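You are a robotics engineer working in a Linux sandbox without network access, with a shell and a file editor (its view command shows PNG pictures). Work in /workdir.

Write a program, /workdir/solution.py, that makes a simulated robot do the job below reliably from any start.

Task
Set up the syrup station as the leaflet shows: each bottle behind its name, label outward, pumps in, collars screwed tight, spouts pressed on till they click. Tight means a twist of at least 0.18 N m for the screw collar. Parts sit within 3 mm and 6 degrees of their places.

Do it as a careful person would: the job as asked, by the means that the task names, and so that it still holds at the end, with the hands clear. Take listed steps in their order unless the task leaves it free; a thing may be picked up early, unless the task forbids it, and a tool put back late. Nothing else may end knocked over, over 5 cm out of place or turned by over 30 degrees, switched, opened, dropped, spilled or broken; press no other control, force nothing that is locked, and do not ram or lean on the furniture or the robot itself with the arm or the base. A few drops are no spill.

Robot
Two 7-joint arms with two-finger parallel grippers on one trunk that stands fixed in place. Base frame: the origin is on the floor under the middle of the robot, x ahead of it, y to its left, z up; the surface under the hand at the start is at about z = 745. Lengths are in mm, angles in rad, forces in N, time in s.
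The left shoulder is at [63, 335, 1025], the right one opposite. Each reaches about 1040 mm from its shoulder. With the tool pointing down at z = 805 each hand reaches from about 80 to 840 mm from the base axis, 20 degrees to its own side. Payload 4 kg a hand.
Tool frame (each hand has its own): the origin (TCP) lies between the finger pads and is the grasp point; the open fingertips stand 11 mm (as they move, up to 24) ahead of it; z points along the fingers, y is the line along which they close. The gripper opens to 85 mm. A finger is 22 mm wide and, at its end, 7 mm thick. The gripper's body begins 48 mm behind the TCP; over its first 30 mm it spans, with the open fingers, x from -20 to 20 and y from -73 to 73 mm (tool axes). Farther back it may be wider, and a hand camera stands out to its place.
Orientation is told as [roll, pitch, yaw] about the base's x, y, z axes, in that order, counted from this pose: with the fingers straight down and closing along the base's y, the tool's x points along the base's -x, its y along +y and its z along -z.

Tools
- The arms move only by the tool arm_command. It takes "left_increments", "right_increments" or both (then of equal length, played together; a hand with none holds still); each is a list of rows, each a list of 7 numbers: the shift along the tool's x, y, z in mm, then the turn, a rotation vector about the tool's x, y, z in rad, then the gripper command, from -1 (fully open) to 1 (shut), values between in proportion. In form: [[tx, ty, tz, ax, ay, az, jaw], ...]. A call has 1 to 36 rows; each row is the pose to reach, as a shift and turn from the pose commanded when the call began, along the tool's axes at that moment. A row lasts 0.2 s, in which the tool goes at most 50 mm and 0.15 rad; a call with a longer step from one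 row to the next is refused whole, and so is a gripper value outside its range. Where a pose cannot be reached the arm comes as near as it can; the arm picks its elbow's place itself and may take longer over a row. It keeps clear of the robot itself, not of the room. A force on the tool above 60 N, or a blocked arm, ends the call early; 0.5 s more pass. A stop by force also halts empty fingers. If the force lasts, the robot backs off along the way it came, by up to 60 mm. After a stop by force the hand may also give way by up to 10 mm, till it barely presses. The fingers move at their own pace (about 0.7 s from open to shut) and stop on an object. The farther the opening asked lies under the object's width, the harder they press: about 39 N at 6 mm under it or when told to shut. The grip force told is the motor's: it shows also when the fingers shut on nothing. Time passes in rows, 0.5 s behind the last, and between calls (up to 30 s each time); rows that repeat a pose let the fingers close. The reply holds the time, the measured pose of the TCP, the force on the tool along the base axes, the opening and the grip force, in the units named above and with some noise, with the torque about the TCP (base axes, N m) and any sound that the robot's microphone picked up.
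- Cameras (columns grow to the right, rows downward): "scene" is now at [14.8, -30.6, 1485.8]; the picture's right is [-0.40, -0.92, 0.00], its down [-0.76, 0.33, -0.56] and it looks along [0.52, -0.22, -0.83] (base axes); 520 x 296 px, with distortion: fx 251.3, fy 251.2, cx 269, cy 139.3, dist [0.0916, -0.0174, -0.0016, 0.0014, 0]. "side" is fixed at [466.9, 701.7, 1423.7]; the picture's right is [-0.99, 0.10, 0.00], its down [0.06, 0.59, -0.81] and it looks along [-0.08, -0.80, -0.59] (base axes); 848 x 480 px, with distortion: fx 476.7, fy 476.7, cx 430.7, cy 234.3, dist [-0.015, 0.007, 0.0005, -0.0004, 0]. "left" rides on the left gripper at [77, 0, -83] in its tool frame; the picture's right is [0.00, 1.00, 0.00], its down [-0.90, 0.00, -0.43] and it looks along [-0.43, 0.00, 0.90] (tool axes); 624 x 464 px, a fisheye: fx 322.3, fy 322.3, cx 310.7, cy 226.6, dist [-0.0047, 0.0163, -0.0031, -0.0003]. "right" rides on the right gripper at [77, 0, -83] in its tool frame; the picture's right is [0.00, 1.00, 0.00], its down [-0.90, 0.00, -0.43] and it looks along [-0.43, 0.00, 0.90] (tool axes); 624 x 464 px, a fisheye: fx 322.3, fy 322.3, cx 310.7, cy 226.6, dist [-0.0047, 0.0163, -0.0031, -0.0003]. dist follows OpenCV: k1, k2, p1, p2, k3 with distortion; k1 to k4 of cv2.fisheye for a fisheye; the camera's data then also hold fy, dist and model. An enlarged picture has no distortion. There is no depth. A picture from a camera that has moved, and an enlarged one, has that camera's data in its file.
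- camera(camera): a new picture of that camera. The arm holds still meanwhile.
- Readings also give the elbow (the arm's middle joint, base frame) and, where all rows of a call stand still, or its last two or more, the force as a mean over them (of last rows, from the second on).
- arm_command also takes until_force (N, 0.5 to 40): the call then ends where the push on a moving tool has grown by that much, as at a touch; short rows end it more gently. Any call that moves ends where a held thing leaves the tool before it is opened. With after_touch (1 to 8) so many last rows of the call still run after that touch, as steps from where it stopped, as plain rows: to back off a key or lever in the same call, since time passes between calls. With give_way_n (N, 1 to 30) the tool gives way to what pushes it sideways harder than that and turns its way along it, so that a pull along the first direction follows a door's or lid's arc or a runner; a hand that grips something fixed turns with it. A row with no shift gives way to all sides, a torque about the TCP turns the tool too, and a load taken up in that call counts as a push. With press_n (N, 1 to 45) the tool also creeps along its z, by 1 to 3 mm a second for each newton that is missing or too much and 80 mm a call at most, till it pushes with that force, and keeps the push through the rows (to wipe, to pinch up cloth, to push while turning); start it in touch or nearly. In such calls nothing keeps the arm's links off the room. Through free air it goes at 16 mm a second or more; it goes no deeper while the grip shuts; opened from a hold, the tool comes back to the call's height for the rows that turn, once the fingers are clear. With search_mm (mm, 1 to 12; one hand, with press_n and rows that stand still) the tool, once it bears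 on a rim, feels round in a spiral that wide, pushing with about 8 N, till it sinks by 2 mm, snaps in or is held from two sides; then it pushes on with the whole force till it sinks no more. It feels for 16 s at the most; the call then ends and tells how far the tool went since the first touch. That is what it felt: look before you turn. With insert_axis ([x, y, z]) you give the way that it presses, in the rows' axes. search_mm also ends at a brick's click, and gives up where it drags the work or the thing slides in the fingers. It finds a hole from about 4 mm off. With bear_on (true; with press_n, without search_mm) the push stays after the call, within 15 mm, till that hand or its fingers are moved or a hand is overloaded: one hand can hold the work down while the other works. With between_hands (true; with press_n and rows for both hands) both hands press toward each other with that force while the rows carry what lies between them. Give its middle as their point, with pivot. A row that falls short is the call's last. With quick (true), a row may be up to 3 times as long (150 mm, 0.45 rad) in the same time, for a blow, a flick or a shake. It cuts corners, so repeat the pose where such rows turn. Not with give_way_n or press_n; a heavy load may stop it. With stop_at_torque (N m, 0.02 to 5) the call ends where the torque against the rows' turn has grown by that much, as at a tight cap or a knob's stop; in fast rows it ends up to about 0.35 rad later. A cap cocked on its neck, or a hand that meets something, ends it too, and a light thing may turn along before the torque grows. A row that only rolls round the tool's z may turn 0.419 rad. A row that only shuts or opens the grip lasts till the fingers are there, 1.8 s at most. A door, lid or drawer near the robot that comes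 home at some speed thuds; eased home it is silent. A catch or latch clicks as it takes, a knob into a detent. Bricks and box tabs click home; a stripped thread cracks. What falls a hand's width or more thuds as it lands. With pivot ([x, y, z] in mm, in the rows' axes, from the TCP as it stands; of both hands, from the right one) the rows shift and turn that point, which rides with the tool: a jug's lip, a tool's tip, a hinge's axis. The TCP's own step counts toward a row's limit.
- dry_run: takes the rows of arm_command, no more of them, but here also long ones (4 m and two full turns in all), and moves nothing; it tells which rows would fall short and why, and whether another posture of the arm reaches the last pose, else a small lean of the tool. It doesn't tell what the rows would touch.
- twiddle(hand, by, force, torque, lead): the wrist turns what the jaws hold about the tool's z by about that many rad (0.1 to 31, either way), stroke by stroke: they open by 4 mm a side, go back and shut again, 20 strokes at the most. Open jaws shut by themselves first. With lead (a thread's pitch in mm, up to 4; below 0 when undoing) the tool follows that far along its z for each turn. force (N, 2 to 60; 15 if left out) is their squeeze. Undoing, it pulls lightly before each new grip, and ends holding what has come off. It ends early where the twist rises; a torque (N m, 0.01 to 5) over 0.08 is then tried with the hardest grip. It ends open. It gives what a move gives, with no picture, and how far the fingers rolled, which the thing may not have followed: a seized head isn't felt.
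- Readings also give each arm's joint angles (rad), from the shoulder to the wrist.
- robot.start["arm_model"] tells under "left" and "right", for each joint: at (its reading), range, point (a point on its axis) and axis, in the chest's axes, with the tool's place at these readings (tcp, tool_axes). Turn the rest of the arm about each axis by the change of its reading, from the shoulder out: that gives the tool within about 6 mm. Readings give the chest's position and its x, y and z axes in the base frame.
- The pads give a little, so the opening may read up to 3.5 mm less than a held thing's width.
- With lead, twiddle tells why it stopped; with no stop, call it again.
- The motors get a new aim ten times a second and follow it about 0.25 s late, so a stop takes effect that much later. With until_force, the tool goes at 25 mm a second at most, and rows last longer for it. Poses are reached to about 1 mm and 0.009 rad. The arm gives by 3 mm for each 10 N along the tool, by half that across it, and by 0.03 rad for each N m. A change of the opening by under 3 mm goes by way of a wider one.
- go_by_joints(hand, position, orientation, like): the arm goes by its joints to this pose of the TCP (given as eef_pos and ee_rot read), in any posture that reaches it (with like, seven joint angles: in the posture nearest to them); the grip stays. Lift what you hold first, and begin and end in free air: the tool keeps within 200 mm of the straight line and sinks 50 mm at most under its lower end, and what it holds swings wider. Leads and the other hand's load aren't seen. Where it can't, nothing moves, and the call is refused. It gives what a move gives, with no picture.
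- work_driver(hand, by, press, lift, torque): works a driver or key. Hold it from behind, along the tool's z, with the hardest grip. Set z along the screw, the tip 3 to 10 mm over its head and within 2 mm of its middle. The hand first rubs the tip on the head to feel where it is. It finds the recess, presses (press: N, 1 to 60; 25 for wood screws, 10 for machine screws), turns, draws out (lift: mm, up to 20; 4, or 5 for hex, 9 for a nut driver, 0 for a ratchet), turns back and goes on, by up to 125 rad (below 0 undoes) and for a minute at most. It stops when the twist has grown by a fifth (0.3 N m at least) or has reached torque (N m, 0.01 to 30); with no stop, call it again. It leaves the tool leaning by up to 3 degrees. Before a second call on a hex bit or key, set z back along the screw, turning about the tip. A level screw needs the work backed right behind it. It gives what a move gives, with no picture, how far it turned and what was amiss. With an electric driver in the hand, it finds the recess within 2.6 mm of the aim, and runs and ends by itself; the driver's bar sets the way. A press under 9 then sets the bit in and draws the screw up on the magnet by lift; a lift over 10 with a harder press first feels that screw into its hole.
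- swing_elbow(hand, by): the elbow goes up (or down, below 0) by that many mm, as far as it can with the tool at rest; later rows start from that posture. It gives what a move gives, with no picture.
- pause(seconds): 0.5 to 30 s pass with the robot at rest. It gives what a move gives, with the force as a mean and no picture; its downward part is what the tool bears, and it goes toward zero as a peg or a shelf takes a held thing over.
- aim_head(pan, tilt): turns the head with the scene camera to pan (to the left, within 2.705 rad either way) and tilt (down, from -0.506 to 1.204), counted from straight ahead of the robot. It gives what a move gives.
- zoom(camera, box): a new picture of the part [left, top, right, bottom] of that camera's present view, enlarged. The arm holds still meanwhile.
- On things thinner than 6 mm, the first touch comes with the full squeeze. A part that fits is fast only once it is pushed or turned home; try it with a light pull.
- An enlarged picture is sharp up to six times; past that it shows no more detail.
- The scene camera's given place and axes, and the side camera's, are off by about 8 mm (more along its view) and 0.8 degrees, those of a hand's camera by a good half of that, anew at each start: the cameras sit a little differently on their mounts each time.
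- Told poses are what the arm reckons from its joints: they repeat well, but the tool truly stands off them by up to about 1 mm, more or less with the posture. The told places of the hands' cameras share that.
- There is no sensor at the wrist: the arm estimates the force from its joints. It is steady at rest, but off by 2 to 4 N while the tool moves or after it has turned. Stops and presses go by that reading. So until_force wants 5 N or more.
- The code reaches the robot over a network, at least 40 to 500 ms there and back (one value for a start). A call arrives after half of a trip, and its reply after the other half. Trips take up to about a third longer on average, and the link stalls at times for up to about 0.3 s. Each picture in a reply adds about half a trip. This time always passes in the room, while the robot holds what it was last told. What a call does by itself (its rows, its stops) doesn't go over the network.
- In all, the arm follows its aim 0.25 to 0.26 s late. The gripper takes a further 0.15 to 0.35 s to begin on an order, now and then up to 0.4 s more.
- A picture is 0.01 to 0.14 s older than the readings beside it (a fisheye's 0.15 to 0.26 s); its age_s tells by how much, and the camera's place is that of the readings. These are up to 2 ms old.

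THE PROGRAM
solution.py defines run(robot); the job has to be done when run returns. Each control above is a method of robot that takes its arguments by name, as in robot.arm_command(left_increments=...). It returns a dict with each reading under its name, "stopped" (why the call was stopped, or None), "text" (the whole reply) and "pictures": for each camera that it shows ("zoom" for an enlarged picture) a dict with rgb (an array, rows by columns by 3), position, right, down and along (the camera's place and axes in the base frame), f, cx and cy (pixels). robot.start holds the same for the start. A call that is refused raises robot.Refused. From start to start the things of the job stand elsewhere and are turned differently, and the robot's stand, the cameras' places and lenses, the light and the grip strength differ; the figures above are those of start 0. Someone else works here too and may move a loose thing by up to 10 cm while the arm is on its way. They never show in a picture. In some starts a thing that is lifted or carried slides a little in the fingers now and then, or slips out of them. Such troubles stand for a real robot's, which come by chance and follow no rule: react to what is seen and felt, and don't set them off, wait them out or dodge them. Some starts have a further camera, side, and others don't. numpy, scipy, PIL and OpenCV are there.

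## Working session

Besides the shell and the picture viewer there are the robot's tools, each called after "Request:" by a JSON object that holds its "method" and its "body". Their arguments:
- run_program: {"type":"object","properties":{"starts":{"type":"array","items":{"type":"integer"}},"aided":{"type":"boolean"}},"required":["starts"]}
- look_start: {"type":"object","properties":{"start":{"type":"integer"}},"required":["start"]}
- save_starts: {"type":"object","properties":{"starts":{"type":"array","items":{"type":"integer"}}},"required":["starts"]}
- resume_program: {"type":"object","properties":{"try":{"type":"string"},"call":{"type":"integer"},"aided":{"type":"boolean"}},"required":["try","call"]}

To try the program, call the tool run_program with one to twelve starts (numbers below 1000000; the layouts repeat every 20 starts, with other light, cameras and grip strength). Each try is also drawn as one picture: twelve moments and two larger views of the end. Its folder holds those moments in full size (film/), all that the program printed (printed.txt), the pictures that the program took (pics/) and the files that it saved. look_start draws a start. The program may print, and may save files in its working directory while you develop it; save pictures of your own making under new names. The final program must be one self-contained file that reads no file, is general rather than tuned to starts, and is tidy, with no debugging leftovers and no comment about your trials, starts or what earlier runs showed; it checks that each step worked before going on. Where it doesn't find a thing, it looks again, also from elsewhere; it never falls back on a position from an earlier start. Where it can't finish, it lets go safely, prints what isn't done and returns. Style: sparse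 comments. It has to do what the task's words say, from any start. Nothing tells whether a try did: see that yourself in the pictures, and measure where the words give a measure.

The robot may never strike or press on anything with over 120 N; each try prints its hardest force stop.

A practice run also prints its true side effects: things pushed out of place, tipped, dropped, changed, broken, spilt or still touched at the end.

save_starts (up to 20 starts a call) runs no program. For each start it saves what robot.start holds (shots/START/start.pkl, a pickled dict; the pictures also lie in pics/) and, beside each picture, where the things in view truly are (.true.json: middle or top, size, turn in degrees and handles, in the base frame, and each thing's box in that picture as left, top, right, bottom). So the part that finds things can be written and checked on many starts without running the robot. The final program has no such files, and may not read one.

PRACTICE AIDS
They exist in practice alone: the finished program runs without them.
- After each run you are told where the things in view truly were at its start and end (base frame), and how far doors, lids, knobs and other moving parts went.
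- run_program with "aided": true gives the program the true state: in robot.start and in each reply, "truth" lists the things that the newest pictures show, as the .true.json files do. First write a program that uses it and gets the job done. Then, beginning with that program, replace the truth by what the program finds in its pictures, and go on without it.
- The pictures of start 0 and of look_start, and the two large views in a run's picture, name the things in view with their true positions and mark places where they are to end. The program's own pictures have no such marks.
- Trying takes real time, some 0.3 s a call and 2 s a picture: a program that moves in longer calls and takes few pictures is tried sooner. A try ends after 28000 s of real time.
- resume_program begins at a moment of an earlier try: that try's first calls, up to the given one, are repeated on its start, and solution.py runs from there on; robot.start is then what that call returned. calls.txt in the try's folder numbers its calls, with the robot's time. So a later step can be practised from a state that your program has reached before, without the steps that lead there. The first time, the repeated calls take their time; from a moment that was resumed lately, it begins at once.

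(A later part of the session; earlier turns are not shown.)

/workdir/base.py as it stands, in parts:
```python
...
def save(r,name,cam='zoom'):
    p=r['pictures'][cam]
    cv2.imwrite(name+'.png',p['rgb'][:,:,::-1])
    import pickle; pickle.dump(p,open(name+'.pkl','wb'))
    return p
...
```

```bash
cd /workdir && cat src/a_geo.py src/c_arm.py
```

```text
"""Sets up the syrup station: bottles into the caddy, then pumps, collars and spouts."""
import copy
import heapq
import itertools
from collections import Counter
from contextlib import suppress
from dataclasses import dataclass
from functools import cached_property, lru_cache, partial

import cv2
import numpy as np
from scipy import ndimage
from scipy.optimize import least_squares
from scipy.spatial import ConvexHull
from scipy.spatial.transform import Rotation

cv2.setNumThreads(1)
PI = np.pi
UP = np.array([0.0, 0.0, 1.0])
DOWNWARD = np.diag([-1.0, 1.0, -1.0])
TABLE_GUESS = 745.0


class Setback(Exception):
    """A step did not work."""
    weight = 1


class Impasse(Setback):
    """A step did not work, and trying it again is unlikely to help."""
    weight = 4


# Poses are 4 x 4 matrices, in mm.

def norm(v):
    return np.linalg.norm(v, axis=-1)


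def unit(v):
    return v / np.maximum(norm(v), 1e-9)[..., None]


def wrap(angle):
    return (angle + PI) % (2 * PI) - PI


def heading(v):
    return np.arctan2(v[1], v[0])


def pose_of(position, rotation):
    pose = np.eye(4)
    pose[:3, :3], pose[:3, 3] = rotation, position
    return pose


def shift(x=0.0, y=0.0, z=0.0):
    return pose_of([x, y, z], np.eye(3))


def turn(x=0.0, y=0.0, z=0.0):
    return pose_of(0, cv2.Rodrigues(np.array([x, y, z], float))[0])


def inverse(pose):
    return pose_of(-pose[:3, :3].T @ pose[:3, 3], pose[:3, :3].T)


def apply(pose, points):
    return np.asarray(points, float) @ pose[:3, :3].T + pose[:3, 3]


def nudge(step):
    return shift(*step[:3]) @ turn(*step[3:])


def step_of(pose):
    return np.r_[pose[:3, 3], Rotation.from_matrix(pose[:3, :3]).as_rotvec()]


def tilt_of(pose):
    return np.arccos(np.clip(pose[2, 2], -1, 1))


def apart(a, b):
    return norm(a[:3, 3] - b[:3, 3])


def tool_pose(position, yaw, lean=(0.0, 0.0)):
    return shift(*position) @ turn(*lean) @ turn(z=yaw) @ pose_of(0, DOWNWARD)


def yaw_and_lean(tool):
    back = -tool[:3, 2]
    lean = unit(np.cross(UP, back))[:2] * np.arccos(np.clip(back[2], -1, 1))
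    return heading(-(turn(*-lean) @ tool)[:3, 0]), lean


def grid(step, *halves):
    axes = [np.arange(-(half // step), half // step + 1) * step for half in halves]
    return np.stack(np.meshgrid(*axes, indexing="ij"), -1).reshape(-1, len(halves))


def level_grid(step, x, y):
    return grid(step, x, y, 0).reshape(2 * int(x // step) + 1, -1, 3)


def around(points, margin):
    return (np.reshape(points, (-1, 1, 3)) + margin * np.vstack([np.eye(3), -np.eye(3)])).reshape(-1, 3)


class Solid:
    """A convex body. One that is flat is only a marking, seen from the side that it faces."""

    def __init__(self, corners, faces=None, clear=False):
        self.corners = np.array(corners, float)
        self.faces, self.clear = faces, clear
        self.middle = self.corners.mean(0)
        self.radius = norm(self.corners - self.middle).max()
        if faces is None:
            self.planes = np.unique(ConvexHull(self.corners).equations.round(4), axis=0)

    def distance(self, points):
        return (points @ self.planes[:, :3].T + self.planes[:, 3]).max(-1)

    def hides(self, eye, points, margin):
        at_eye = self.planes[:, :3] @ eye + self.planes[:, 3] - margin
        rate = (points - eye) @ self.planes[:, :3].T
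        t = -at_eye / np.where(abs(rate) < 1e-9, 1e-9, rate)
        entering = rate < -1e-9
        first = np.where(entering, t, 0).max(1, initial=0)
        return first < np.where(entering, 1, t).min(1, initial=1)


def skin_of(solids, spacing):
    points = [solid.corners for solid in solids]
    for solid in solids:
        if solid.faces is None:
            for a, b, c in solid.corners[ConvexHull(solid.corners).simplices]:
                n = int(2 * max(norm(b - a), norm(c - a), norm(c - b)) / spacing) + 1
                i, j = np.triu_indices(n + 1)
                points.append(a + np.outer(i / n, b - a) + np.outer(1 - j / n, c - a))
    points = np.vstack(points)
    return points[np.unique(np.round(points / spacing), axis=0, return_index=True)[1]]


def box(x, y, z):
    return Solid(list(itertools.product(x, y, z)))


def ring(radius, z, count=32):
    a = np.arange(count) * 2 * PI / count
    return np.c_[radius * np.cos(a), radius * np.sin(a), np.full(count, z)]


def lathe(*profile, count=32, clear=False):
    return Solid(np.vstack([ring(r, z, count) for r, z in profile]), clear=clear)


def square(half, z, corner=0.0):
    a = (np.arange(4)[:, None] + np.linspace(0, 1, 4)).ravel() * PI / 2
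    side = np.repeat([[1, 1], [-1, 1], [-1, -1], [1, -1]], 4, axis=0)
    return np.c_[side * (half - corner) + corner * np.c_[np.cos(a), np.sin(a)], np.full(16, z)]


def rod(a, b, radius):
    a, b = np.array(a, float), np.array(b, float)
    rim = Rotation.align_vectors([b - a], [UP])[0].apply(ring(radius, 0, 16))
    return Solid(np.vstack([a + rim, b + rim]))


def finger_reach(gap):
    return np.sqrt(57.15 ** 2 - (gap / 2 - 5.5) ** 2) - 33.0


@lru_cache
def hand_solids(gap):
    h, tip = gap / 2, finger_reach(gap)
    knuckle = 64 + 0.11 * gap
    sections = [(11, [(h, tip), (h + 7.5, tip), (h, tip - 38), (h + 7.5, tip - 38)]),
                (8, [(h + 7, tip - 8), (h + 13, tip - 18), (h + 15, tip - 40), (h + 7, tip - 40)]),
                (14, [(h + 2, tip - 38), (h + 27, tip - 38), (h + 31, tip - 48), (knuckle, -60),
                      (knuckle, -80), (20, -80)]),
                (20, [(h + 1, tip - 40), (h + 14, tip - 40), (22, -70), (6, -66)])]
    solids = [Solid([(x, side * y, z) for x in (-half, half) for y, z in outline])
              for half, outline in sections for side in (-1, 1)]
    return solids + [box((-21, 21), (-36, 36), (-80, -48)), box((-58, -20), (-18, 18), (-105, -55)),
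                     lathe((40, -72), (47, -130), (47, -260), count=12),
                     box((30, 82), (-60, 60), (-172, -128))]


@lru_cache
def hand_skin(gap, spacing):
    camera, wrist = box((62, 104), (-18, 18), (-118, -76)), lathe((60, -260), (60, -365), count=12)
    solids = hand_solids(gap)
    return np.vstack([skin_of(solids[:4], spacing / 2), skin_of(solids[4:] + [camera], spacing),
                      skin_of([wrist], 3 * spacing)])


UPPER_ARM, FOREARM, HAND = 420.8, 314.3, 309.5


def rows_through(poses, stride):
    steps = [step_of(inverse(a) @ b) for a, b in zip(poses, poses[1:])]
    lengths = np.array([max(norm(s[:3]) / stride, norm(s[3:]) / 0.14, 1e-6) for s in steps])
    ends = np.cumsum(lengths)
    count = int(np.ceil(ends[-1]))
    shares = np.ones(count) if count < 2 else np.r_[0.5, np.ones(count - 1), 0.5]
    rows = []
    for at in np.cumsum(shares) / shares.sum() * ends[-1]:
        k = min(np.searchsorted(ends, at), len(steps) - 1)
        rows.append(poses[k] @ nudge(steps[k] * (1 - (ends[k] - at) / lengths[k])))
    return rows


class Arm:
    def __init__(self, link, side):
        self.link, self.side = link, side
        self.outward = 1 if side == "left" else -1
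        start = link.reply
        chest = pose_of(start["chest position"], np.array(start["chest axes"]).T)
        self.shoulder = apply(chest, link.robot.start["arm_model"][side]["point"][1])
        self.aim = self.pose
        self.opening = 85.0
        self.lens = View(link.call("camera", camera=side)["pictures"][side])
        self.mount = inverse(self.pose) @ self.lens.told
        self.fix, self.caddy, self.other = np.eye(4), None, None

    def reading(self, name):
        return np.array(self.link.reply[f"{self.side}_{name}"], float)

    @property
    def pose(self):
        rotation = Rotation.from_euler("xyz", self.reading("ee_rot")).as_matrix()
        return pose_of(self.reading("eef_pos"), rotation @ DOWNWARD)

    @property
    def gap(self):
        return float(self.reading("finger_gap"))

    @property
    def rest(self):
        further = 0 if self.caddy is None else max(0, self.outward * self.caddy[1, 3] + 30)
        return np.array([240, self.outward * (390 + further), TABLE_GUESS + 390])

    def limbs(self, tool):
        """The upper arm and the forearm as vectors, with the elbow straight up."""
        reach = tool[:3, 3] - HAND * tool[:3, 2] - self.shoulder
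        span, along = norm(reach), unit(reach)
        a = min(UPPER_ARM, (span ** 2 + UPPER_ARM ** 2 - FOREARM ** 2) / (2 * span))
        upper = a * along + np.sqrt(UPPER_ARM ** 2 - a * a) * unit(UP - along[2] * along)
        return upper, reach - upper

    def posture(self, tool):
        """The span from shoulder to wrist, and the wrist's bend, roll (0 to 2 pi) and twist."""
        upper, fore = self.limbs(tool)
        back, side = -unit(fore) @ tool[:3, :3], unit(np.cross(UP, upper + fore))
        twist = heading([np.cross(side, unit(fore)), side] @ tool[:3, 2])
        return norm(upper + fore), np.arccos(np.clip(-back[2], -1, 1)), heading(back) % (2 * PI), twist

    def strain(self, tool, margin=0):
        """How awkward a pose is for the arm; infinite if it is out of reach or too near the other arm."""
        span, bend, roll, twist = self.posture(tool)
        firm = bend - 0.22 * abs(twist)  # a wrist that is twisted and nearly straight throws the elbow about
        tip, wrist = apply(tool, [0 * UP, -HAND * UP])
        posts = np.array([tip - self.other.rest, wrist - self.other.rest, wrist - self.other.shoulder])
        roomy = (norm(np.minimum(posts, [np.inf, np.inf, 0])) > (230, 145, 145)).all()
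        if not (245 + margin < span < 729 - margin and firm > 0.15 and bend < 1.95 and 0.25 < roll < 6
                and abs(twist) < 2.4 and roomy):
            return np.inf
        return (max(0, span - 690) / 30 + max(0, 285 - span) / 30 + max(0, 0.4 - firm) * 3
                + max(0, 0.6 - roll) * 5 + max(0, roll - 4.4) + ramp(abs(twist), 1.5, 2.4))

    def yaws(self, start, goal):
        """The tool's yaw at both ends, counted so that the wrist does not cross its stop."""
        (*_, first, twist), (*_, last, last_twist) = self.posture(start), self.posture(goal)
        if start is self.aim and (joints := self.reading("joint angles"))[5] > 0:
            felt = PI - self.outward * joints[6]
            first = felt + wrap(first - felt)
        a, b = yaw_and_lean(start)[0], yaw_and_lean(goal)[0]
        swept = wrap(heading(goal[:3, 3] - self.shoulder) - heading(start[:3, 3] - self.shoulder))
        rough = a + last - first + swept + twist - last_twist
        return a, rough + wrap(b - rough)

    def play(self, poses, openings=None, **options):
        """Runs the poses as rows and tells why they were cut short, if they were."""
        openings = openings or [self.opening] * len(poses)
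        for i in range(0, len(poses), 36):
            rows = [[*step_of(inverse(self.aim) @ pose).tolist(), float(1 - opening / 42.5)]
                    for pose, opening in zip(poses[i:i + 36], openings[i:i + 36])]
            reply = self.link.call("arm_command", **{f"{self.side}_increments": rows}, **options)
            last = i + len(rows) - 1
            self.opening = openings[last]
            if reply["stopped"] or "out of reach" in reply["text"]:
                self.aim = self.pose
                return reply["stopped"] or "out of reach"
            self.aim = poses[last]
        return None

    def move(self, *legs, stride=45.0):
        """Each leg is a pose or a list of poses; the hand slows down between legs."""
        rows = [self.aim]
        for leg in legs:
            rows += rows_through([rows[-1], *np.reshape(leg, (-1, 4, 4))], stride)
        trouble = legs and self.play(rows[1:] + rows[-1:])
        self.aim = self.aim @ nudge(0.2 * step_of(inverse(self.aim) @ self.pose))
        self.raise_elbow()
        if trouble:
            raise Setback(f"the {self.side} arm was stopped: {trouble}")

    def feel(self, goal, force, stride=5.0):
        """Moves slowly towards the goal; tells whether something stopped it."""
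        return self.play(rows_through([self.aim, goal], stride), until_force=force) is not None

    def grip(self, opening):
        if abs(opening - self.opening) > 0.5:
            self.play([self.aim], [opening])

    def raise_elbow(self):
        drift = self.reading("elbow") - self.shoulder - self.limbs(self.aim)[0]
        if norm(drift) > 120 and drift[2] < -10:
            with suppress(self.link.robot.Refused):
                self.link.call("swing_elbow", hand=self.side, by=float(-drift[2]))
                self.aim = self.pose

    def unwind(self, goal):
        """Goes to a pose by the joints, ending with the elbow straight up, from where rows let it drift."""
        (upper, fore), (_, bend, roll, twist) = self.limbs(goal), self.posture(goal)
        bearing = heading(upper + fore)
        first, second = (np.arctan2(x, z) for x, _, z in apply(turn(z=-bearing), [upper, fore]))
        like = np.array([-bearing, first, 0, second - first, twist, bend, PI - roll])
        like[::2] *= self.outward
        angles = Rotation.from_matrix(goal[:3, :3] @ DOWNWARD).as_euler("xyz")
        with suppress(self.link.robot.Refused):
            self.link.call("go_by_joints", hand=self.side, position=goal[:3, 3].tolist(),
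                           orientation=angles.tolist(), like=like.tolist())
            self.aim = self.pose
        return apart(self.aim, goal) < 5

    def look(self, points=None):
        """A picture from the hand: all of its view, or enlarged around the points."""
        if points is None:
            picture = self.link.call("camera", camera=self.side)["pictures"][self.side]
        else:
            self.lens.pose = self.pose @ self.mount @ self.fix
            reply = self.link.call("zoom", camera=self.side, box=self.lens.box_around(points))
            picture = reply["pictures"]["zoom"]
        return View(picture, self.fix, [(self.pose, hand_solids(self.gap + 4))], self.lens.white)

    def viewpoint(self, target, distance, yaw, lean=(0.0, 0.0)):
        tool = tool_pose(target, yaw, lean)
        sight = np.array([-np.sin(0.2), 0, np.cos(0.2)])
        return tool @ shift(*(-distance * sight - self.mount[:3, 3]))


class Link:
    """Passes calls to the robot; keeps the newest readings and counts the clicks that still hold."""

    def __init__(self, robot):
        self.robot, self.reply, self.clicks = robot, robot.start, 0

    def call(self, name, **arguments):
        reply = getattr(self.robot, name)(**arguments)
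        if "left_eef_pos" in reply:
            self.reply = reply
        heard = " ".join(line for line in reply["text"].splitlines() if line.startswith("heard"))
        self.clicks = max(0, self.clicks + heard.count("snap") + heard.count("click") - heard.count("pop"))
        return reply
```

```bash
cd /workdir && cat mk cl cq mg ed.py; cat t30.py; ls runs/034_start203 runs/034_start203/film; ls runs/034_start203/pics | wc -l
```

```text
#!/bin/bash
# ./mk [dev [extra.py]]
cd /workdir
cat src/a_geo.py src/a_parts.py src/b_view.py src/c_find.py src/c_arm.py src/d_scene.py src/e_plan.py src/f_job.py > core.py
cp core.py solution.py
[ -n "$1" ] && cat src/dev.py $2 >> solution.py
python -c "import solution" && wc -l core.py
#!/usr/bin/env python
import sys,re
r,a,b=sys.argv[1],int(sys.argv[2]),int(sys.argv[3])
for l in open(f'/workdir/runs/{r}/calls.log'):
    if a<=int(l.split()[0])<=b and (len(sys.argv)>4 or l.split()[1] not in('zoom','camera')):
        l=l.replace('arm_command ','').replace(', ',' ').replace("'",'').replace('stop_at_torque: ','T').replace('until_force: ','U')
        l=re.sub(r' el \[.*?\]','',l); l=re.sub(r'r \[\S+ \S+ (\S+)\]',r'y\1',l); l=re.sub(r'stopped in row (\d+) \(\w+ hand\)',r'STOP\1',l)
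        print(l.strip()[:190])
#!/usr/bin/env python
# calls with model posture against true joints
import sys,re
from t8 import *
r,a,b=sys.argv[1],int(sys.argv[2]),int(sys.argv[3]); A={'l':FakeArm('left'),'r':FakeArm('right')}
for l in open(f'/workdir/runs/{r}/calls.log'):
    w=l.split()
    if a<=int(w[0])<=b and w[1] not in('zoom','camera'):
        g=lambda k:eval(re.search(' '+k+r' (\[.*?\])',l)[1]); T=pose_of(g('p'),Rotation.from_euler('xyz',g('r')).as_matrix()@DOWNWARD); arm=A[w[2]]; s,be,ro,tw=arm.posture(T)
        q7=float(re.search(r'q7 (\S+)',l)[1]); ex=l.split('q7 ')[1].split(' ',1)[1].strip()
        print(w[0],w[1][0],w[2],np.round(T[:3,3]).astype(int).tolist(),'ln%.0f@%.0f'%(180-np.degrees(tilt_of(T)),np.degrees(heading(T[:3,2]))),'sp%.0f'%s,'m %.1f %.1f %.1f'%(arm.outward*tw,be,arm.outward*(PI-ro)),'q3-7',*['%.1f'%v for v in g('q')+[q7]],'g'+re.search(r'gap (\d+)',l)[1],re.sub(r'stopped in row (\d+) \(\w+ hand\)',r'S\1',ex)[:int(sys.argv[4]) if len(sys.argv)>4 else 70])
#!/usr/bin/env python
import sys,glob,re,pickle,numpy as np
from t18 import caddy
for r in sorted(glob.glob(f'/workdir/runs/{sys.argv[1]}*')):
    L=open(r+'/log.txt').read(); C=open(r+'/calls.log').read(); s=int(r.split('start')[1])
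    mn=lambda p:min(map(float,re.findall(p,L)),default=9)
    a={};b={}
    for f in sorted(glob.glob(r+'/rec/*.pkl')):
        for t in pickle.load(open(f,'rb'))['truth'] or []:
            if 'collar' in t['name'] and 885<t['centre'][2]<900:
                k=round((t['centre'][1]-caddy(s)[1])/80); (a if t['centre'][2]>896 else b)[k]=t['yaw']
    el=[eval(m) for m in re.findall(r'(?m)^\d+ \w+ r .* el (\[.*?\])',C)]
    ins=[int(y)-int(x) for x,y in re.findall(r'#(\d+)-(\d+) t\d+ insert',L)]
    F=max(np.linalg.norm(eval(m)) for m in re.findall(r' F (\[.*?\])',C))
    print(s,'grip %.0f'%max(map(float,re.findall(r'gap \S+ (\S+) el',C))),'near',*['%.2f'%mn(r'near#\d+ %s (\S+)'%k) for k in('(?:mint|cara|rasp)','pump','coll','spou')],
      'held',*['%.2f'%mn(r'held#\d+ %s (\S+)'%k) for k in('(?:mint|cara|rasp)','pump','coll','spou')],'over',[int((a[k]-b[k])%360) for k in b if k in a],'Nm',*re.findall(r'bore (\S+)',L),
      'strokes',L.count(' stroke '),'ins',[i for i in ins if i>5],'F %.0f'%F,'wall %.0f'%(min(e[1] for e in el)-caddy(s)[1]+675),*[f'{w}:{C.count(w)}' for w in('leant','crack','thud','pop','left the tool','out of reach') if w in C],*(['fallen'] if 'fallen' in L else []))
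    for l in re.findall(r'PRINT ((?:Could|Not).*)',L)[:5]: print('     ',l[:130])
def edit(p, *pairs):
    s=open(p).read()
    for pair in pairs:
        if len(pair)==3:
            a,b,new=pair; i=s.index(a); j=s.index(b,i) if b else len(s); s=s[:i]+new+s[j:]
        else:
            assert pair[0] in s, pair[0]; s=s.replace(*pair)
    open(p,'w').write(s)
from t25 import *
FakeArm.reading=lambda s,n:np.array([0,0,0,0,0,-1,0.])
def solve(J,th,pocket=2):
    sc=J.scene; seat=sc.seat(th.kind,pocket); how='d'
    pl=J.plan(th,[(0,seat)])
    if not pl:
        how='R'; pl=J.plan(th,[r for r in sc.rests(th) if tilt_of(r[1])<.1],spare=True)
    if not pl: return '  ##  '
    a,h,w,g=pl; pick=th.pose@inverse(h); a.aim=tool_pose(a.rest,1.6)
    legs=route(a,a.aim,pick@shift(z=-HOVER),hand_skin(round(w+12),14),sc.obstacles(),sc.level,False)
    return '%s%s%-2.0f%s%s'%(how,a.side[0],180-np.degrees(tilt_of(pick)),'*' if abs(a.posture(pick)[3])>PI/2 else ' ',' ' if legs else '!')
if __name__=='__main__':
  cells=[(-50,250),(-43,220),(-43,280),(-31,205),(-31,225),(-31,295),(-20,202),(-20,298),(-7,150),(5,150),(17,150),(5,232),(5,305),(-7,315),(45,170)]
  for s in map(int,sys.argv[1:]):
    J,th=staged(s,COLLAR); sc=J.scene; row=''; T=[]
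    for x,y in cells:
        th.pose=sc.caddy@shift(x,y,0); t=time.time(); row+=solve(J,th); T.append(int(time.time()-t))
    print('%2d'%s,sc.caddy[:2,3],'\n',row,T,flush=True)
runs/034_start203:
calls.txt
film
film.png
pics
printed.txt
solution.py

runs/034_start203/film:
00_0s.png
01_38s.png
02_65s.png
03_100s.png
04_131s.png
05_198s.png
06_314s.png
07_524s.png
08_718s.png
09_983s.png
10_1156s.png
11_1341s.png
374
```

```bash
cd /workdir && cat src/c_find.py; cat t36.py
```

```text
ON_LEVEL = np.diag([5, 5, 0, 0, 0, 0.2])[[0, 1, 5]]
ANYHOW = np.diag([4, 4, 4, 0.1, 0.1, 0.1])
PRINTED = 0.03


def yaw_steps(kind, step):
    period = 2 * PI / kind.symmetry if kind.symmetry else step
    return np.linspace(0, period, round(period / step), endpoint=False)


def rectangle_of(mask, points):
    """The largest patch of a mask over a level grid, as a pose (x across it, to the robot) and a size."""
    labels, count = ndimage.label(ndimage.binary_opening(ndimage.binary_fill_holes(mask), iterations=3))
    if count == 0:
        return None, np.zeros(2)
    patch = points[labels == np.bincount(labels[labels > 0]).argmax()]
    boxes = []
    for yaw in np.radians(np.arange(90, 270, 0.5)):
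        along = apply(turn(z=-yaw), patch)[:, :2]
        ends = []
        for values in along.T:
            counts, edges = np.histogram(values, np.arange(values.min() - 9, values.max() + 9))
            counts = ndimage.gaussian_filter1d(counts * 1.0, 2)
            ends.append(edges[:-1][counts > 0.5 * counts.max()][[0, -1]] + 0.5)
        middle, size = np.mean(ends, axis=1), np.ptp(ends, axis=1)
        fit = 2 * (abs(along - middle) < size / 2).all(1).sum() * 9 - size.prod()
        boxes.append((fit * (size[0] < size[1]), turn(z=yaw) @ shift(*middle, patch[0, 2]), size))
    return max(boxes, key=lambda found: found[0])[1:]


def find_station(view):
    """The board's pose and size and the caddy's rough pose, from far off; or None."""
    points = level_grid(3, 450, 750) + [500, 0, TABLE_GUESS + BOARD_THICKNESS]
    seen = view.sees(points.reshape(-1, 3)).reshape(points.shape[:2])
    colours = sample(view.rgb, view.project(points))[seen]
    grey = np.median(colours / (colours.mean(1, keepdims=True) + 1), axis=0)
    view.white = grey / grey.mean()
    board, size = rectangle_of(seen & (sample(view.tint(is_teal), view.project(points)) > 0.5), points)
    if size[0] < 150:
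        return None
    inside = (abs(apply(inverse(board), points)[..., :2]) < size / 2 - 35).all(-1)
    metal = sample(view.tint(is_plain), view.project(points + 36 * UP)) > 0.5
    caddy, extent = rectangle_of(inside & metal, points)
    return (board, size, caddy) if np.allclose(extent, (80, 240), atol=25) else None


def read_plates(view, caddy):
    """The bottle for each pocket, by the colour of the name in front of it; or None."""
    hues = []
    for y in POCKETS:
        points = apply(caddy, grid(2, 0, 24, 6) + [40, y, 18])
        hues.append(sample(view.colour, view.project(points)[None])[0, :, 1:].sum(1).mean())
    if np.diff(np.sort(hues)).min() < 0.12:
        return None
    return [BOTTLES[rank] for rank in np.argsort(np.argsort(hues))]


def colour_share(kind, pose, views):
    """How much of its colour a thing shows where it is thought to be; None if that is out of sight."""
    points = apply(pose, ring(0.33 * kind.width, kind.mark, 12))
    shares = [sample(view.tint(kind.tint), view.project(points)[None]).mean()
              for view in views if view.sees(points).all()]
    return max(shares, default=None)


def print_on_faces(pose, view):
    """For each face of a bottle, how much print it shows; nan for one that is out of sight."""
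    amounts = np.full(4, np.nan)
    for k in range(4):
        face = pose @ turn(z=k * PI / 2) @ shift(24, 0, 57)
        points = apply(face, grid(0.75, 0, 12, 15))
        if unit(view.eye - face[:3, 3]) @ face[:3, 0] > 0.2 and view.sees(points[::7]).mean() > 0.95:
            light = sample(view.colour, view.project(points).reshape(33, 41, 2))[..., 0]
            rows = light.mean(0)
            amounts[k] = (rows - ndimage.gaussian_filter1d(rows, 6, mode="nearest")).std() / rows.mean()
    return amounts


def shows_mouth(pose, views):
    """Tells whether a collar shows its threaded mouth where its narrow hole should be."""
    hole, mouth = [Solid(ring(8.4, 18), UP)], [Solid(ring(15.4, 18), UP), Solid(ring(14, 16.5), UP)]
    return support(mouth, pose, views) > max(0.4, support(hole, pose, views))


def peaks_of(score, points, width, least):
    peaks = (score == ndimage.maximum_filter(score, int(width))) & (score > least)
    return points[peaks][np.argsort(-score[peaks])]


def spots(kind, views, points, step):
    """The places of a level grid at which the views show a patch of a kind's colour and size."""
    width = max(kind.width, 24) / step
    total, count = 0, 0
    for view in views:
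        seen = view.sees(points.reshape(-1, 3)).reshape(points.shape[:2])
        tint = sample(view.tint(kind.tint), view.project(points)) * seen
        near, far = (ndimage.gaussian_filter(tint, k * width) for k in (0.25, 0.8))
        total, count = total + np.sqrt(np.maximum(near - far, 0)) * seen, count + seen
    return peaks_of(total / np.maximum(count, 1), points, width, 0.33)


def lumps(kind, views, centre):
    """The places round a centre, at any height, where the views agree on something small of a kind's colour."""
    points = level_grid(4, 260, 260)[:, :, None] + np.outer(range(-6, 60, 8), UP) + centre
    score = 1.0
    for view in views:
        shown = view.tint(kind.tint)
        if kind is PUMP:  # the table is nearly as white
            shown = 2 * shown * np.log(np.maximum(view.colour[..., 0] / 0.4, 1))
        disc = cv2.getStructuringElement(cv2.MORPH_ELLIPSE, [int(1.8 * kind.width * view.scale(centre))] * 2)
        shown = np.minimum(cv2.morphologyEx(shown, cv2.MORPH_TOPHAT, disc), 1)
        shares = sample(shown, view.project(points).reshape(len(points), -1, 2)).ravel()
        score *= np.where(view.sees(points.reshape(-1, 3)), shares, 0.25)
    return peaks_of(ndimage.gaussian_filter(score.reshape(points.shape[:3]), (1.7, 1.7, 0.8)), points, 7, 0.07)


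def best_fit(solids, found, views, slack, first=(2.5,)):
    fits = [refine(solids, pose, views, slack, (*first, 1.5, 0.8, 0.6)) for _, pose in found]
    return max(((support(solids, pose, views), pose) for pose in fits), key=lambda fit: fit[0])


def fit_upright(kind, place, views):
    poses = [shift(*place) @ turn(z=yaw) for yaw in yaw_steps(kind, 0.13)]
    found = search(kind.top, kind.tint, poses, grid(1.5, 15, 15, 0), views)
    return best_fit(kind.top, found[:2], views, ON_LEVEL)


def fit_lying(kind, place, views, level):
    """Finds a thing that lies on the board, with its coloured part near a place."""
    poses = [shift(*place) @ turn(z=yaw) @ turn(y=tilt) @ turn(z=spin) @ shift(z=-kind.mark)
             for tilt, spin in np.radians(kind.lies) for yaw in np.radians(range(0, 360, 10))]
    poses = [shift(z=level - apply(pose, kind.skin)[:, 2].min()) @ pose for pose in poses]
    found = search(kind.solids, kind.tint, poses, grid(1.5, 15, 15, 0), views, 1.4)
    return best_fit(kind.solids, found[:6], views, 2 * ANYHOW, (3.5, 2.5))


def fit_fallen(kind, place, views):
    """Finds a thing that may lie in any way, with its coloured part near a place."""
    count = {PUMP: 500, COLLAR: 60}.get(kind, 90)
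    tilts = np.arccos(np.linspace(1, -1, count))
    poses = [shift(*place) @ turn(z=2.4 * k) @ turn(y=tilt) @ turn(z=spin) @ shift(z=-kind.mark)
             for k, tilt in enumerate(tilts) for spin in yaw_steps(kind, 0.4)]
    found = search(kind.solids, kind.tint, poses, grid(3, 9, 9, 12), views, 2.2)
    if kind not in (COLLAR, SPOUT):
        poses = [pose @ shift(z=kind.mark) @ turn(y=flip) @ shift(z=z - kind.mark)
                 for _, pose in found[:8] for flip in (0, PI) for z in range(-36, 120, 12)]
        found = search(kind.solids, kind.tint, poses, grid(2, 8, 8, 8), views, 1.5)
    return best_fit(kind.solids, found[:12], views, 2 * ANYHOW, (5, 3.5, 2.5))


def fit_near(kind, pose, views, reach=12):
    """Finds a thing again close to where it was, on the same level."""
    yaws = yaw_steps(kind, 0.08) if kind is SPOUT else (0, -0.08, 0.08)
    poses = [pose_of(pose[:3, 3], (turn(z=yaw) @ pose)[:3, :3]) for yaw in yaws]
    found = search(kind.solids, kind.tint, poses, grid(1, reach, reach, 0), views, 0.8)
    return best_fit(kind.solids, found[:1], views, ON_LEVEL)


def fit_held(kind, tool, gap, hold, view):
    """Finds a load's pose in the fingers, between which it can slide and swing."""
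    x, y, z = axes = tool[:3, :3].T
    pinch, still = shift(z=finger_reach(gap) - 8), np.zeros(3)
    spins = np.linspace(-0.5, 0.5, 11) if kind is SPOUT else [0]
    poses = [tool @ pinch @ turn(y=angle) @ inverse(pinch) @ hold @ turn(z=spin)
             for angle in np.linspace(-0.3, 0.3, 5 if kind is SPOUT else 21) for spin in spins]
    found = search(kind.solids, kind.tint, poses, grid(1, 10, 0, 16) @ axes, [view], 0.7)
    play = 0.05 if kind is SPOUT or gap < kind.width - 3 else 0.003
    sway = np.r_[np.cross(x, (tool @ (hold - pinch))[:3, 3]), x]
    slack = np.array([[*2 * x, *still], [*0.5 * y, *still], [*2 * z, *still], [*still, *0.05 * y], play * sway,
                      [*still, *play * (kind.symmetry > 0) * (tool @ hold)[:3, 2]]])
    kept = best_fit(kind.solids, [(0, tool @ hold)], [view], slack)
    slid = best_fit(kind.solids, found[:3], [view], slack)
    score, pose = slid if slid[0] > kept[0] + 0.04 else kept
    return score, inverse(tool) @ pose
from t30 import *
import copy
kind={'c':COLLAR,'s':SPOUT}[sys.argv[1]]; rng=np.random.default_rng(int(sys.argv[2])); N=int(sys.argv[3]); n=0; W={}; t0=time.time(); C=Counter()
while n<N and time.time()-t0<500:
    s=int(rng.integers(20))
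    if s not in W: W[s]=staged(s,kind)
    J,th=W[s]; sc=J.scene; k=rng.choice(3,p=[.6,.2,.2]); d=rng.uniform(30,100); a=rng.uniform(0,2*PI); x0=45 if kind is COLLAR else 115
    x,y=x0+d*np.cos(a),170+68*k+d*np.sin(a); th.pose=sc.caddy@shift(x,y,0)@turn(z=rng.uniform(0,2*PI)*(kind is SPOUT))
    if Obstacles(sc.bodies(th)).gaps(apply(th.pose,kind.skin)).min()<7 or y>335 or x>175 or any(np.hypot(x-x0,y-170-68*j)<44 for j in range(k+1,3)): continue
    n+=1; r=solve(J,th); C[r[0]+r[2:5].strip()]+=1
    if '#' in r or '!' in r or 'R' in r: print(s,sc.caddy[:2,3],round(x),round(y),'%.0f'%np.degrees(heading((inverse(sc.caddy)@th.pose)[:3,0])),r)
print(n,dict(C))
```

```bash
cd /workdir && cmp solution.py v/sol_034.py && echo same; sed -n 95,175p runs/034_start203/calls.txt | cut -c1-200
```

```text
same
95 157.1 s arm_command
96 159.2 s go_by_joints
97 160.6 s arm_command
98 160.6 s zoom
99 164.5 s arm_command
100 164.6 s zoom
101 171.3 s arm_command
102 171.4 s zoom
103 187.6 s arm_command
104 188.5 s arm_command
105 188.6 s zoom
106 192.4 s arm_command
107 192.4 s zoom
108 196.5 s arm_command
109 198.3 s go_by_joints
110 198.4 s zoom
111 205.3 s arm_command
112 207.4 s go_by_joints
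113 207.5 s zoom
114 240.3 s arm_command
115 240.3 s zoom
116 244.3 s arm_command
117 246.1 s go_by_joints
118 246.1 s zoom
119 252.9 s arm_command
120 255.3 s go_by_joints
121 255.4 s zoom
122 293.6 s go_by_joints
123 296.3 s arm_command
124 298.1 s go_by_joints
125 298.2 s zoom
126 301.6 s arm_command
127 301.6 s zoom
128 307.6 s arm_command
129 307.7 s zoom
130 314.3 s arm_command
131 314.4 s zoom
132 318.0 s arm_command
133 318.2 s zoom
134 324.4 s arm_command
135 326.3 s go_by_joints
136 326.4 s zoom
137 353.6 s go_by_joints
138 356.6 s arm_command
139 357.5 s arm_command
140 357.6 s zoom
141 359.1 s arm_command
142 361.7 s arm_command
143 363.1 s arm_command
144 363.1 s camera
145 363.7 s zoom
146 366.5 s arm_command
147 367.6 s arm_command
148 367.7 s zoom
149 371.7 s arm_command
150 373.7 s go_by_joints
151 373.7 s zoom
152 380.5 s arm_command
153 382.7 s go_by_joints
154 382.8 s zoom
155 415.5 s arm_command
156 415.6 s zoom
157 419.3 s arm_command
158 421.3 s go_by_joints
159 421.4 s zoom
160 428.2 s arm_command
161 430.7 s go_by_joints
162 430.8 s zoom
163 469.1 s go_by_joints
164 471.9 s arm_command
165 471.9 s zoom
166 475.3 s arm_command
167 475.3 s zoom
168 481.0 s arm_command
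169 483.6 s go_by_joints
170 483.7 s zoom
171 489.5 s arm_command
172 489.6 s zoom
173 493.1 s arm_command
174 495.0 s go_by_joints
175 495.0 s zoom
```

```bash
cd /workdir && ls runs/034_start203/pics | grep png | tr '\n' ' ' | cut -c1-2500; cat t25.py | head -50
```

```text
000_left.png 000_right.png 000_scene.png 000_side.png 001_left.png 002_right.png 009_scene.png 010_zoom.png 015_zoom.png 016_right.png 020_zoom.png 021_right.png 026_zoom.png 027_right.png 039_zoom.png 046_zoom.png 047_left.png 052_zoom.png 053_left.png 057_zoom.png 058_left.png 071_zoom.png 076_zoom.png 081_left.png 082_zoom.png 087_zoom.png 089_zoom.png 091_zoom.png 094_zoom.png 096_zoom.png 098_zoom.png 101_zoom.png 103_zoom.png 105_zoom.png 108_zoom.png 110_zoom.png 112_zoom.png 120_zoom.png 122_zoom.png 125_zoom.png 129_zoom.png 131_zoom.png 135_zoom.png 138_zoom.png 141_zoom.png 144_zoom.png 148_zoom.png 153_zoom.png 155_zoom.png 157_zoom.png 160_zoom.png 162_zoom.png 165_zoom.png 170_zoom.png 174_left.png 175_zoom.png 178_zoom.png 182_zoom.png 185_zoom.png 188_zoom.png 191_zoom.png 194_zoom.png 198_zoom.png 200_zoom.png 203_zoom.png 205_zoom.png 209_zoom.png 212_zoom.png 218_left.png 219_zoom.png 223_zoom.png 225_zoom.png 227_zoom.png 230_zoom.png 232_zoom.png 235_zoom.png 240_zoom.png 242_zoom.png 244_zoom.png 246_zoom.png 248_zoom.png 251_zoom.png 255_zoom.png 257_zoom.png 260_zoom.png 263_zoom.png 267_zoom.png 273_left.png 274_zoom.png 278_zoom.png 280_zoom.png 283_zoom.png 285_zoom.png 287_zoom.png 289_zoom.png 295_zoom.png 302_right.png 303_zoom.png 307_zoom.png 309_zoom.png 311_zoom.png 316_zoom.png 320_right.png 321_zoom.png 325_zoom.png 327_zoom.png 329_zoom.png 334_zoom.png 340_zoom.png 345_left.png 346_zoom.png 350_zoom.png 352_zoom.png 354_zoom.png 359_zoom.png 362_zoom.png 365_right.png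 366_zoom.png 370_zoom.png 372_zoom.png 374_zoom.png 376_zoom.png 377_zoom.png 383_zoom.png 385_right.png 386_zoom.png 390_zoom.png 392_zoom.png 394_zoom.png 396_zoom.png 397_zoom.png 402_zoom.png 404_right.png 405_zoom.png 410_zoom.png 412_zoom.png 414_zoom.png 416_zoom.png 417_zoom.png 422_zoom.png 427_right.png 428_zoom.png 432_zoom.png 434_zoom.png 436_zoom.png 438_zoom.png 439_zoom.png 445_zoom.png 448_right.png 449_zoom.png 453_zoom.png 455_zoom.png 457_zoom.png 459_zoom.png 460_zoom.png 465_zoom.png 469_right.png 470_zoom.png 474_zoom.png 476_zoom.png 477_zoom.png 483_zoom.png 486_zoom.png 515_zoom.png 520_zoom.png 545_zoom.png 550_zoom.png 577_zoom.png 582_right.png 583_zoom.png 587_zoom.png 589_zoom.png 590_zoom.png 596_zoom.png 600_right.png 601_zoom.png 605_zoom.png 607_zoom.png 608_zoom.png 613_zoom.png 617_right.png 618_zoom.png 622_zoom.png 624_zoom.png 625_zoom.png 630_zoom.png 632_zoom.png 
from t8 import *
def pickable(J,th,spare=True):
    ob=J.scene.obstacles(th); best=None
    H=sorted(holds(th.kind,spare),key=lambda h:th.pose[2,:3]@h[1][2,:3])
    for c,h,w in H:
        if -th.pose[2,:3]@h[2,:3]<np.cos(1.3): break
        for a in J.arms:
            e=PICK(a,th,h,w,ob)
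            if e<np.inf: return a,h,w,np.degrees(np.arccos(min(1,-th.pose[2,:3]@h[2,:3])))
PICK=lambda a,th,h,w,ob: effort(a,th.pose@inverse(h),w,draw_of(th.kind,th.pose),ob)
def staged(s,kind):
    J=world(s); sc=J.scene
    for k,p in [(RASPBERRY,2),(MINT,1),(CARAMEL,0)]+[(k,p) for k in(PUMP,COLLAR)[:1+(kind is SPOUT)] for p in range(3)]:
        th=(sc.loose(k) or [sc.things.append(Thing(k,None)) or sc.things[-1]])[0]; th.pose=sc.seat(k,p); th.pocket=p
    L=sorted(sc.loose(kind),key=lambda t:apart(t.pose,sc.caddy))
    for p,t in enumerate(L[1:]): t.pose=sc.seat(kind,p); t.pocket=p
    return J,L[0]
if __name__=='__main__':
  kind={'c':COLLAR,'s':SPOUT}[sys.argv[1]]
  for s in map(int,sys.argv[2:]):
    J,th=staged(s,kind); sc=J.scene; print('layout',s,sc.caddy[:2,3])
    for x in range(-55,30,12):
        row=''
        for y in range(100,400,15):
            th.pose=sc.caddy@shift(x,y,0)
            if Obstacles(sc.bodies(th)).gaps(apply(th.pose,kind.skin)).min()<3: row+='    '; continue
            r=pickable(J,th); row+=' ## ' if r is None else '%s%-3.0f'%(r[0].side[0],r[3])
        print('%4d'%x,row)
```

```bash
cd /workdir && cat sh.py; cat t8.py; python - <<'E'
from PIL import Image
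import glob
d='runs/034_start203/pics/'
fs=['081_left','082_zoom','087_zoom','089_zoom','091_zoom','094_zoom','096_zoom','098_zoom','101_zoom','103_zoom','105_zoom','108_zoom','110_zoom','112_zoom','120_zoom']
W=Image.new('RGB',(5*300,3*280))
for i,f in enumerate(fs):
    im=Image.open(d+f+'.png'); im.thumbnail((300,280)); W.paste(im,((i%5)*300,(i//5)*280))
W.save('m1.png')
E
sed -n 60,95p runs/034_start203/calls.txt | tr '\n' ';'
```

```text
import sys,pickle,cv2,numpy as np
ims=[]
for a in sys.argv[2:]:
    r,n=a.split(':'); d=pickle.load(open('runs/%s/rec/%03d.pkl'%(r.replace('_','_start'),int(n)),'rb')); im=cv2.imdecode(d['pic']['rgb'],1)
    k=int(sys.argv[1])/max(im.shape[:2]); im=cv2.resize(im,None,fx=k,fy=k,interpolation=cv2.INTER_AREA); c=np.zeros((int(sys.argv[1]),)*2+(3,),np.uint8); c[:im.shape[0],:im.shape[1]]=im
    cv2.putText(c,a,(3,14),0,.5,(0,255,255)); ims.append(c)
while len(ims)%4 and len(ims)>4: ims.append(0*ims[0])
cv2.imwrite('v/sh.png',np.vstack([np.hstack(ims[i:i+4]) for i in range(0,len(ims),4)]))
from t2 import *
import json
class FakeArm(Arm):
    def __init__(s,side):
        s.side=side; s.outward=1 if side=='left' else -1; s.shoulder=np.array([63,335.*s.outward,1025]); s.aim=tool_pose([300,390*s.outward,1065],1.6); s.opening=85; s.caddy=None
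def world(s):
    T={}
    for f in glob.glob(f'shots/{s}/pics/*.true.json'):
        for t in json.load(open(f))['things']: T[t['name'],tuple(t['centre'])]=t
    T=list(T.values()); c=[t for t in T if 'caddy' in t['name']][0]['centre']
    cad=shift(c[0],c[1],757)@turn(z=PI); J=Job.__new__(Job); J.arms=[FakeArm('left'),FakeArm('right')]; J.arm=J.arms[0]; J.arms[1].other,J.arms[0].other=J.arms; J.arms[0].caddy=J.arms[1].caddy=cad; J.tried_grips=[]
    J.scene=sc=Scene(cad@shift(40),np.array([300.,700]),cad); sc.rack_holes=[(-50,y) for y in(195,250,305)]
    for k in KINDS:
        for t in T:
            if (k.name[:4] in t['name'] if k is not PUMP else t['name']=='syrup pump'): sc.things.append(Thing(k,truepose(t)))
    return J
if __name__=='__main__':
  for s in map(int,sys.argv[1:]):
    J=world(s); sc=J.scene; out=[]
    for k,p in [(RASPBERRY,2),(MINT,1),(CARAMEL,0)]+[(k,p) for k in(PUMP,COLLAR,SPOUT) for p in range(3)]:
        if not sc.loose(k): continue
        th=min(sc.loose(k),key=lambda t:apart(t.pose,sc.caddy)); t=time.time(); pl=J.plan(th,[(0,sc.seat(k,p))])
        if pl is None: out.append(k.name[:4]+' NONE %.0fs'%(time.time()-t))
        else:
            a,h,w,g=pl; J.arm=a; legs=J.way(a,th.pose@inverse(h),shift(z=k.plunge)@sc.caddy@g,th,h,w)
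            out.append('%s %s %.0f° L%d %.0fs'%(k.name[0],a.side[0],180-np.degrees(tilt_of(th.pose@inverse(h))),len(legs),time.time()-t))
        th.pose=sc.seat(k,p); th.pocket=p
    print(s,' | '.join(out))
60 112.9 s zoom;61 114.4 s arm_command;62 116.5 s arm_command;63 117.9 s arm_command;64 118.0 s camera;65 118.1 s zoom;66 122.4 s arm_command;67 124.3 s arm_command;68 126.2 s arm_command;69 126.4 s zoom;70 127.7 s arm_command;71 127.8 s zoom;72 129.4 s arm_command;73 129.5 s zoom;74 131.2 s arm_command;75 131.3 s zoom;76 134.8 s arm_command;77 134.8 s zoom;78 136.6 s arm_command;79 136.7 s zoom;80 138.5 s arm_command;81 138.6 s zoom;82 140.3 s arm_command;83 140.3 s zoom;84 145.6 s arm_command;85 145.6 s zoom;86 146.9 s arm_command;87 146.9 s zoom;88 148.2 s arm_command;89 148.3 s zoom;90 149.6 s arm_command;91 149.7 s zoom;92 151.1 s arm_command;93 152.5 s arm_command;94 154.2 s arm_command;95 157.1 s arm_command;
```

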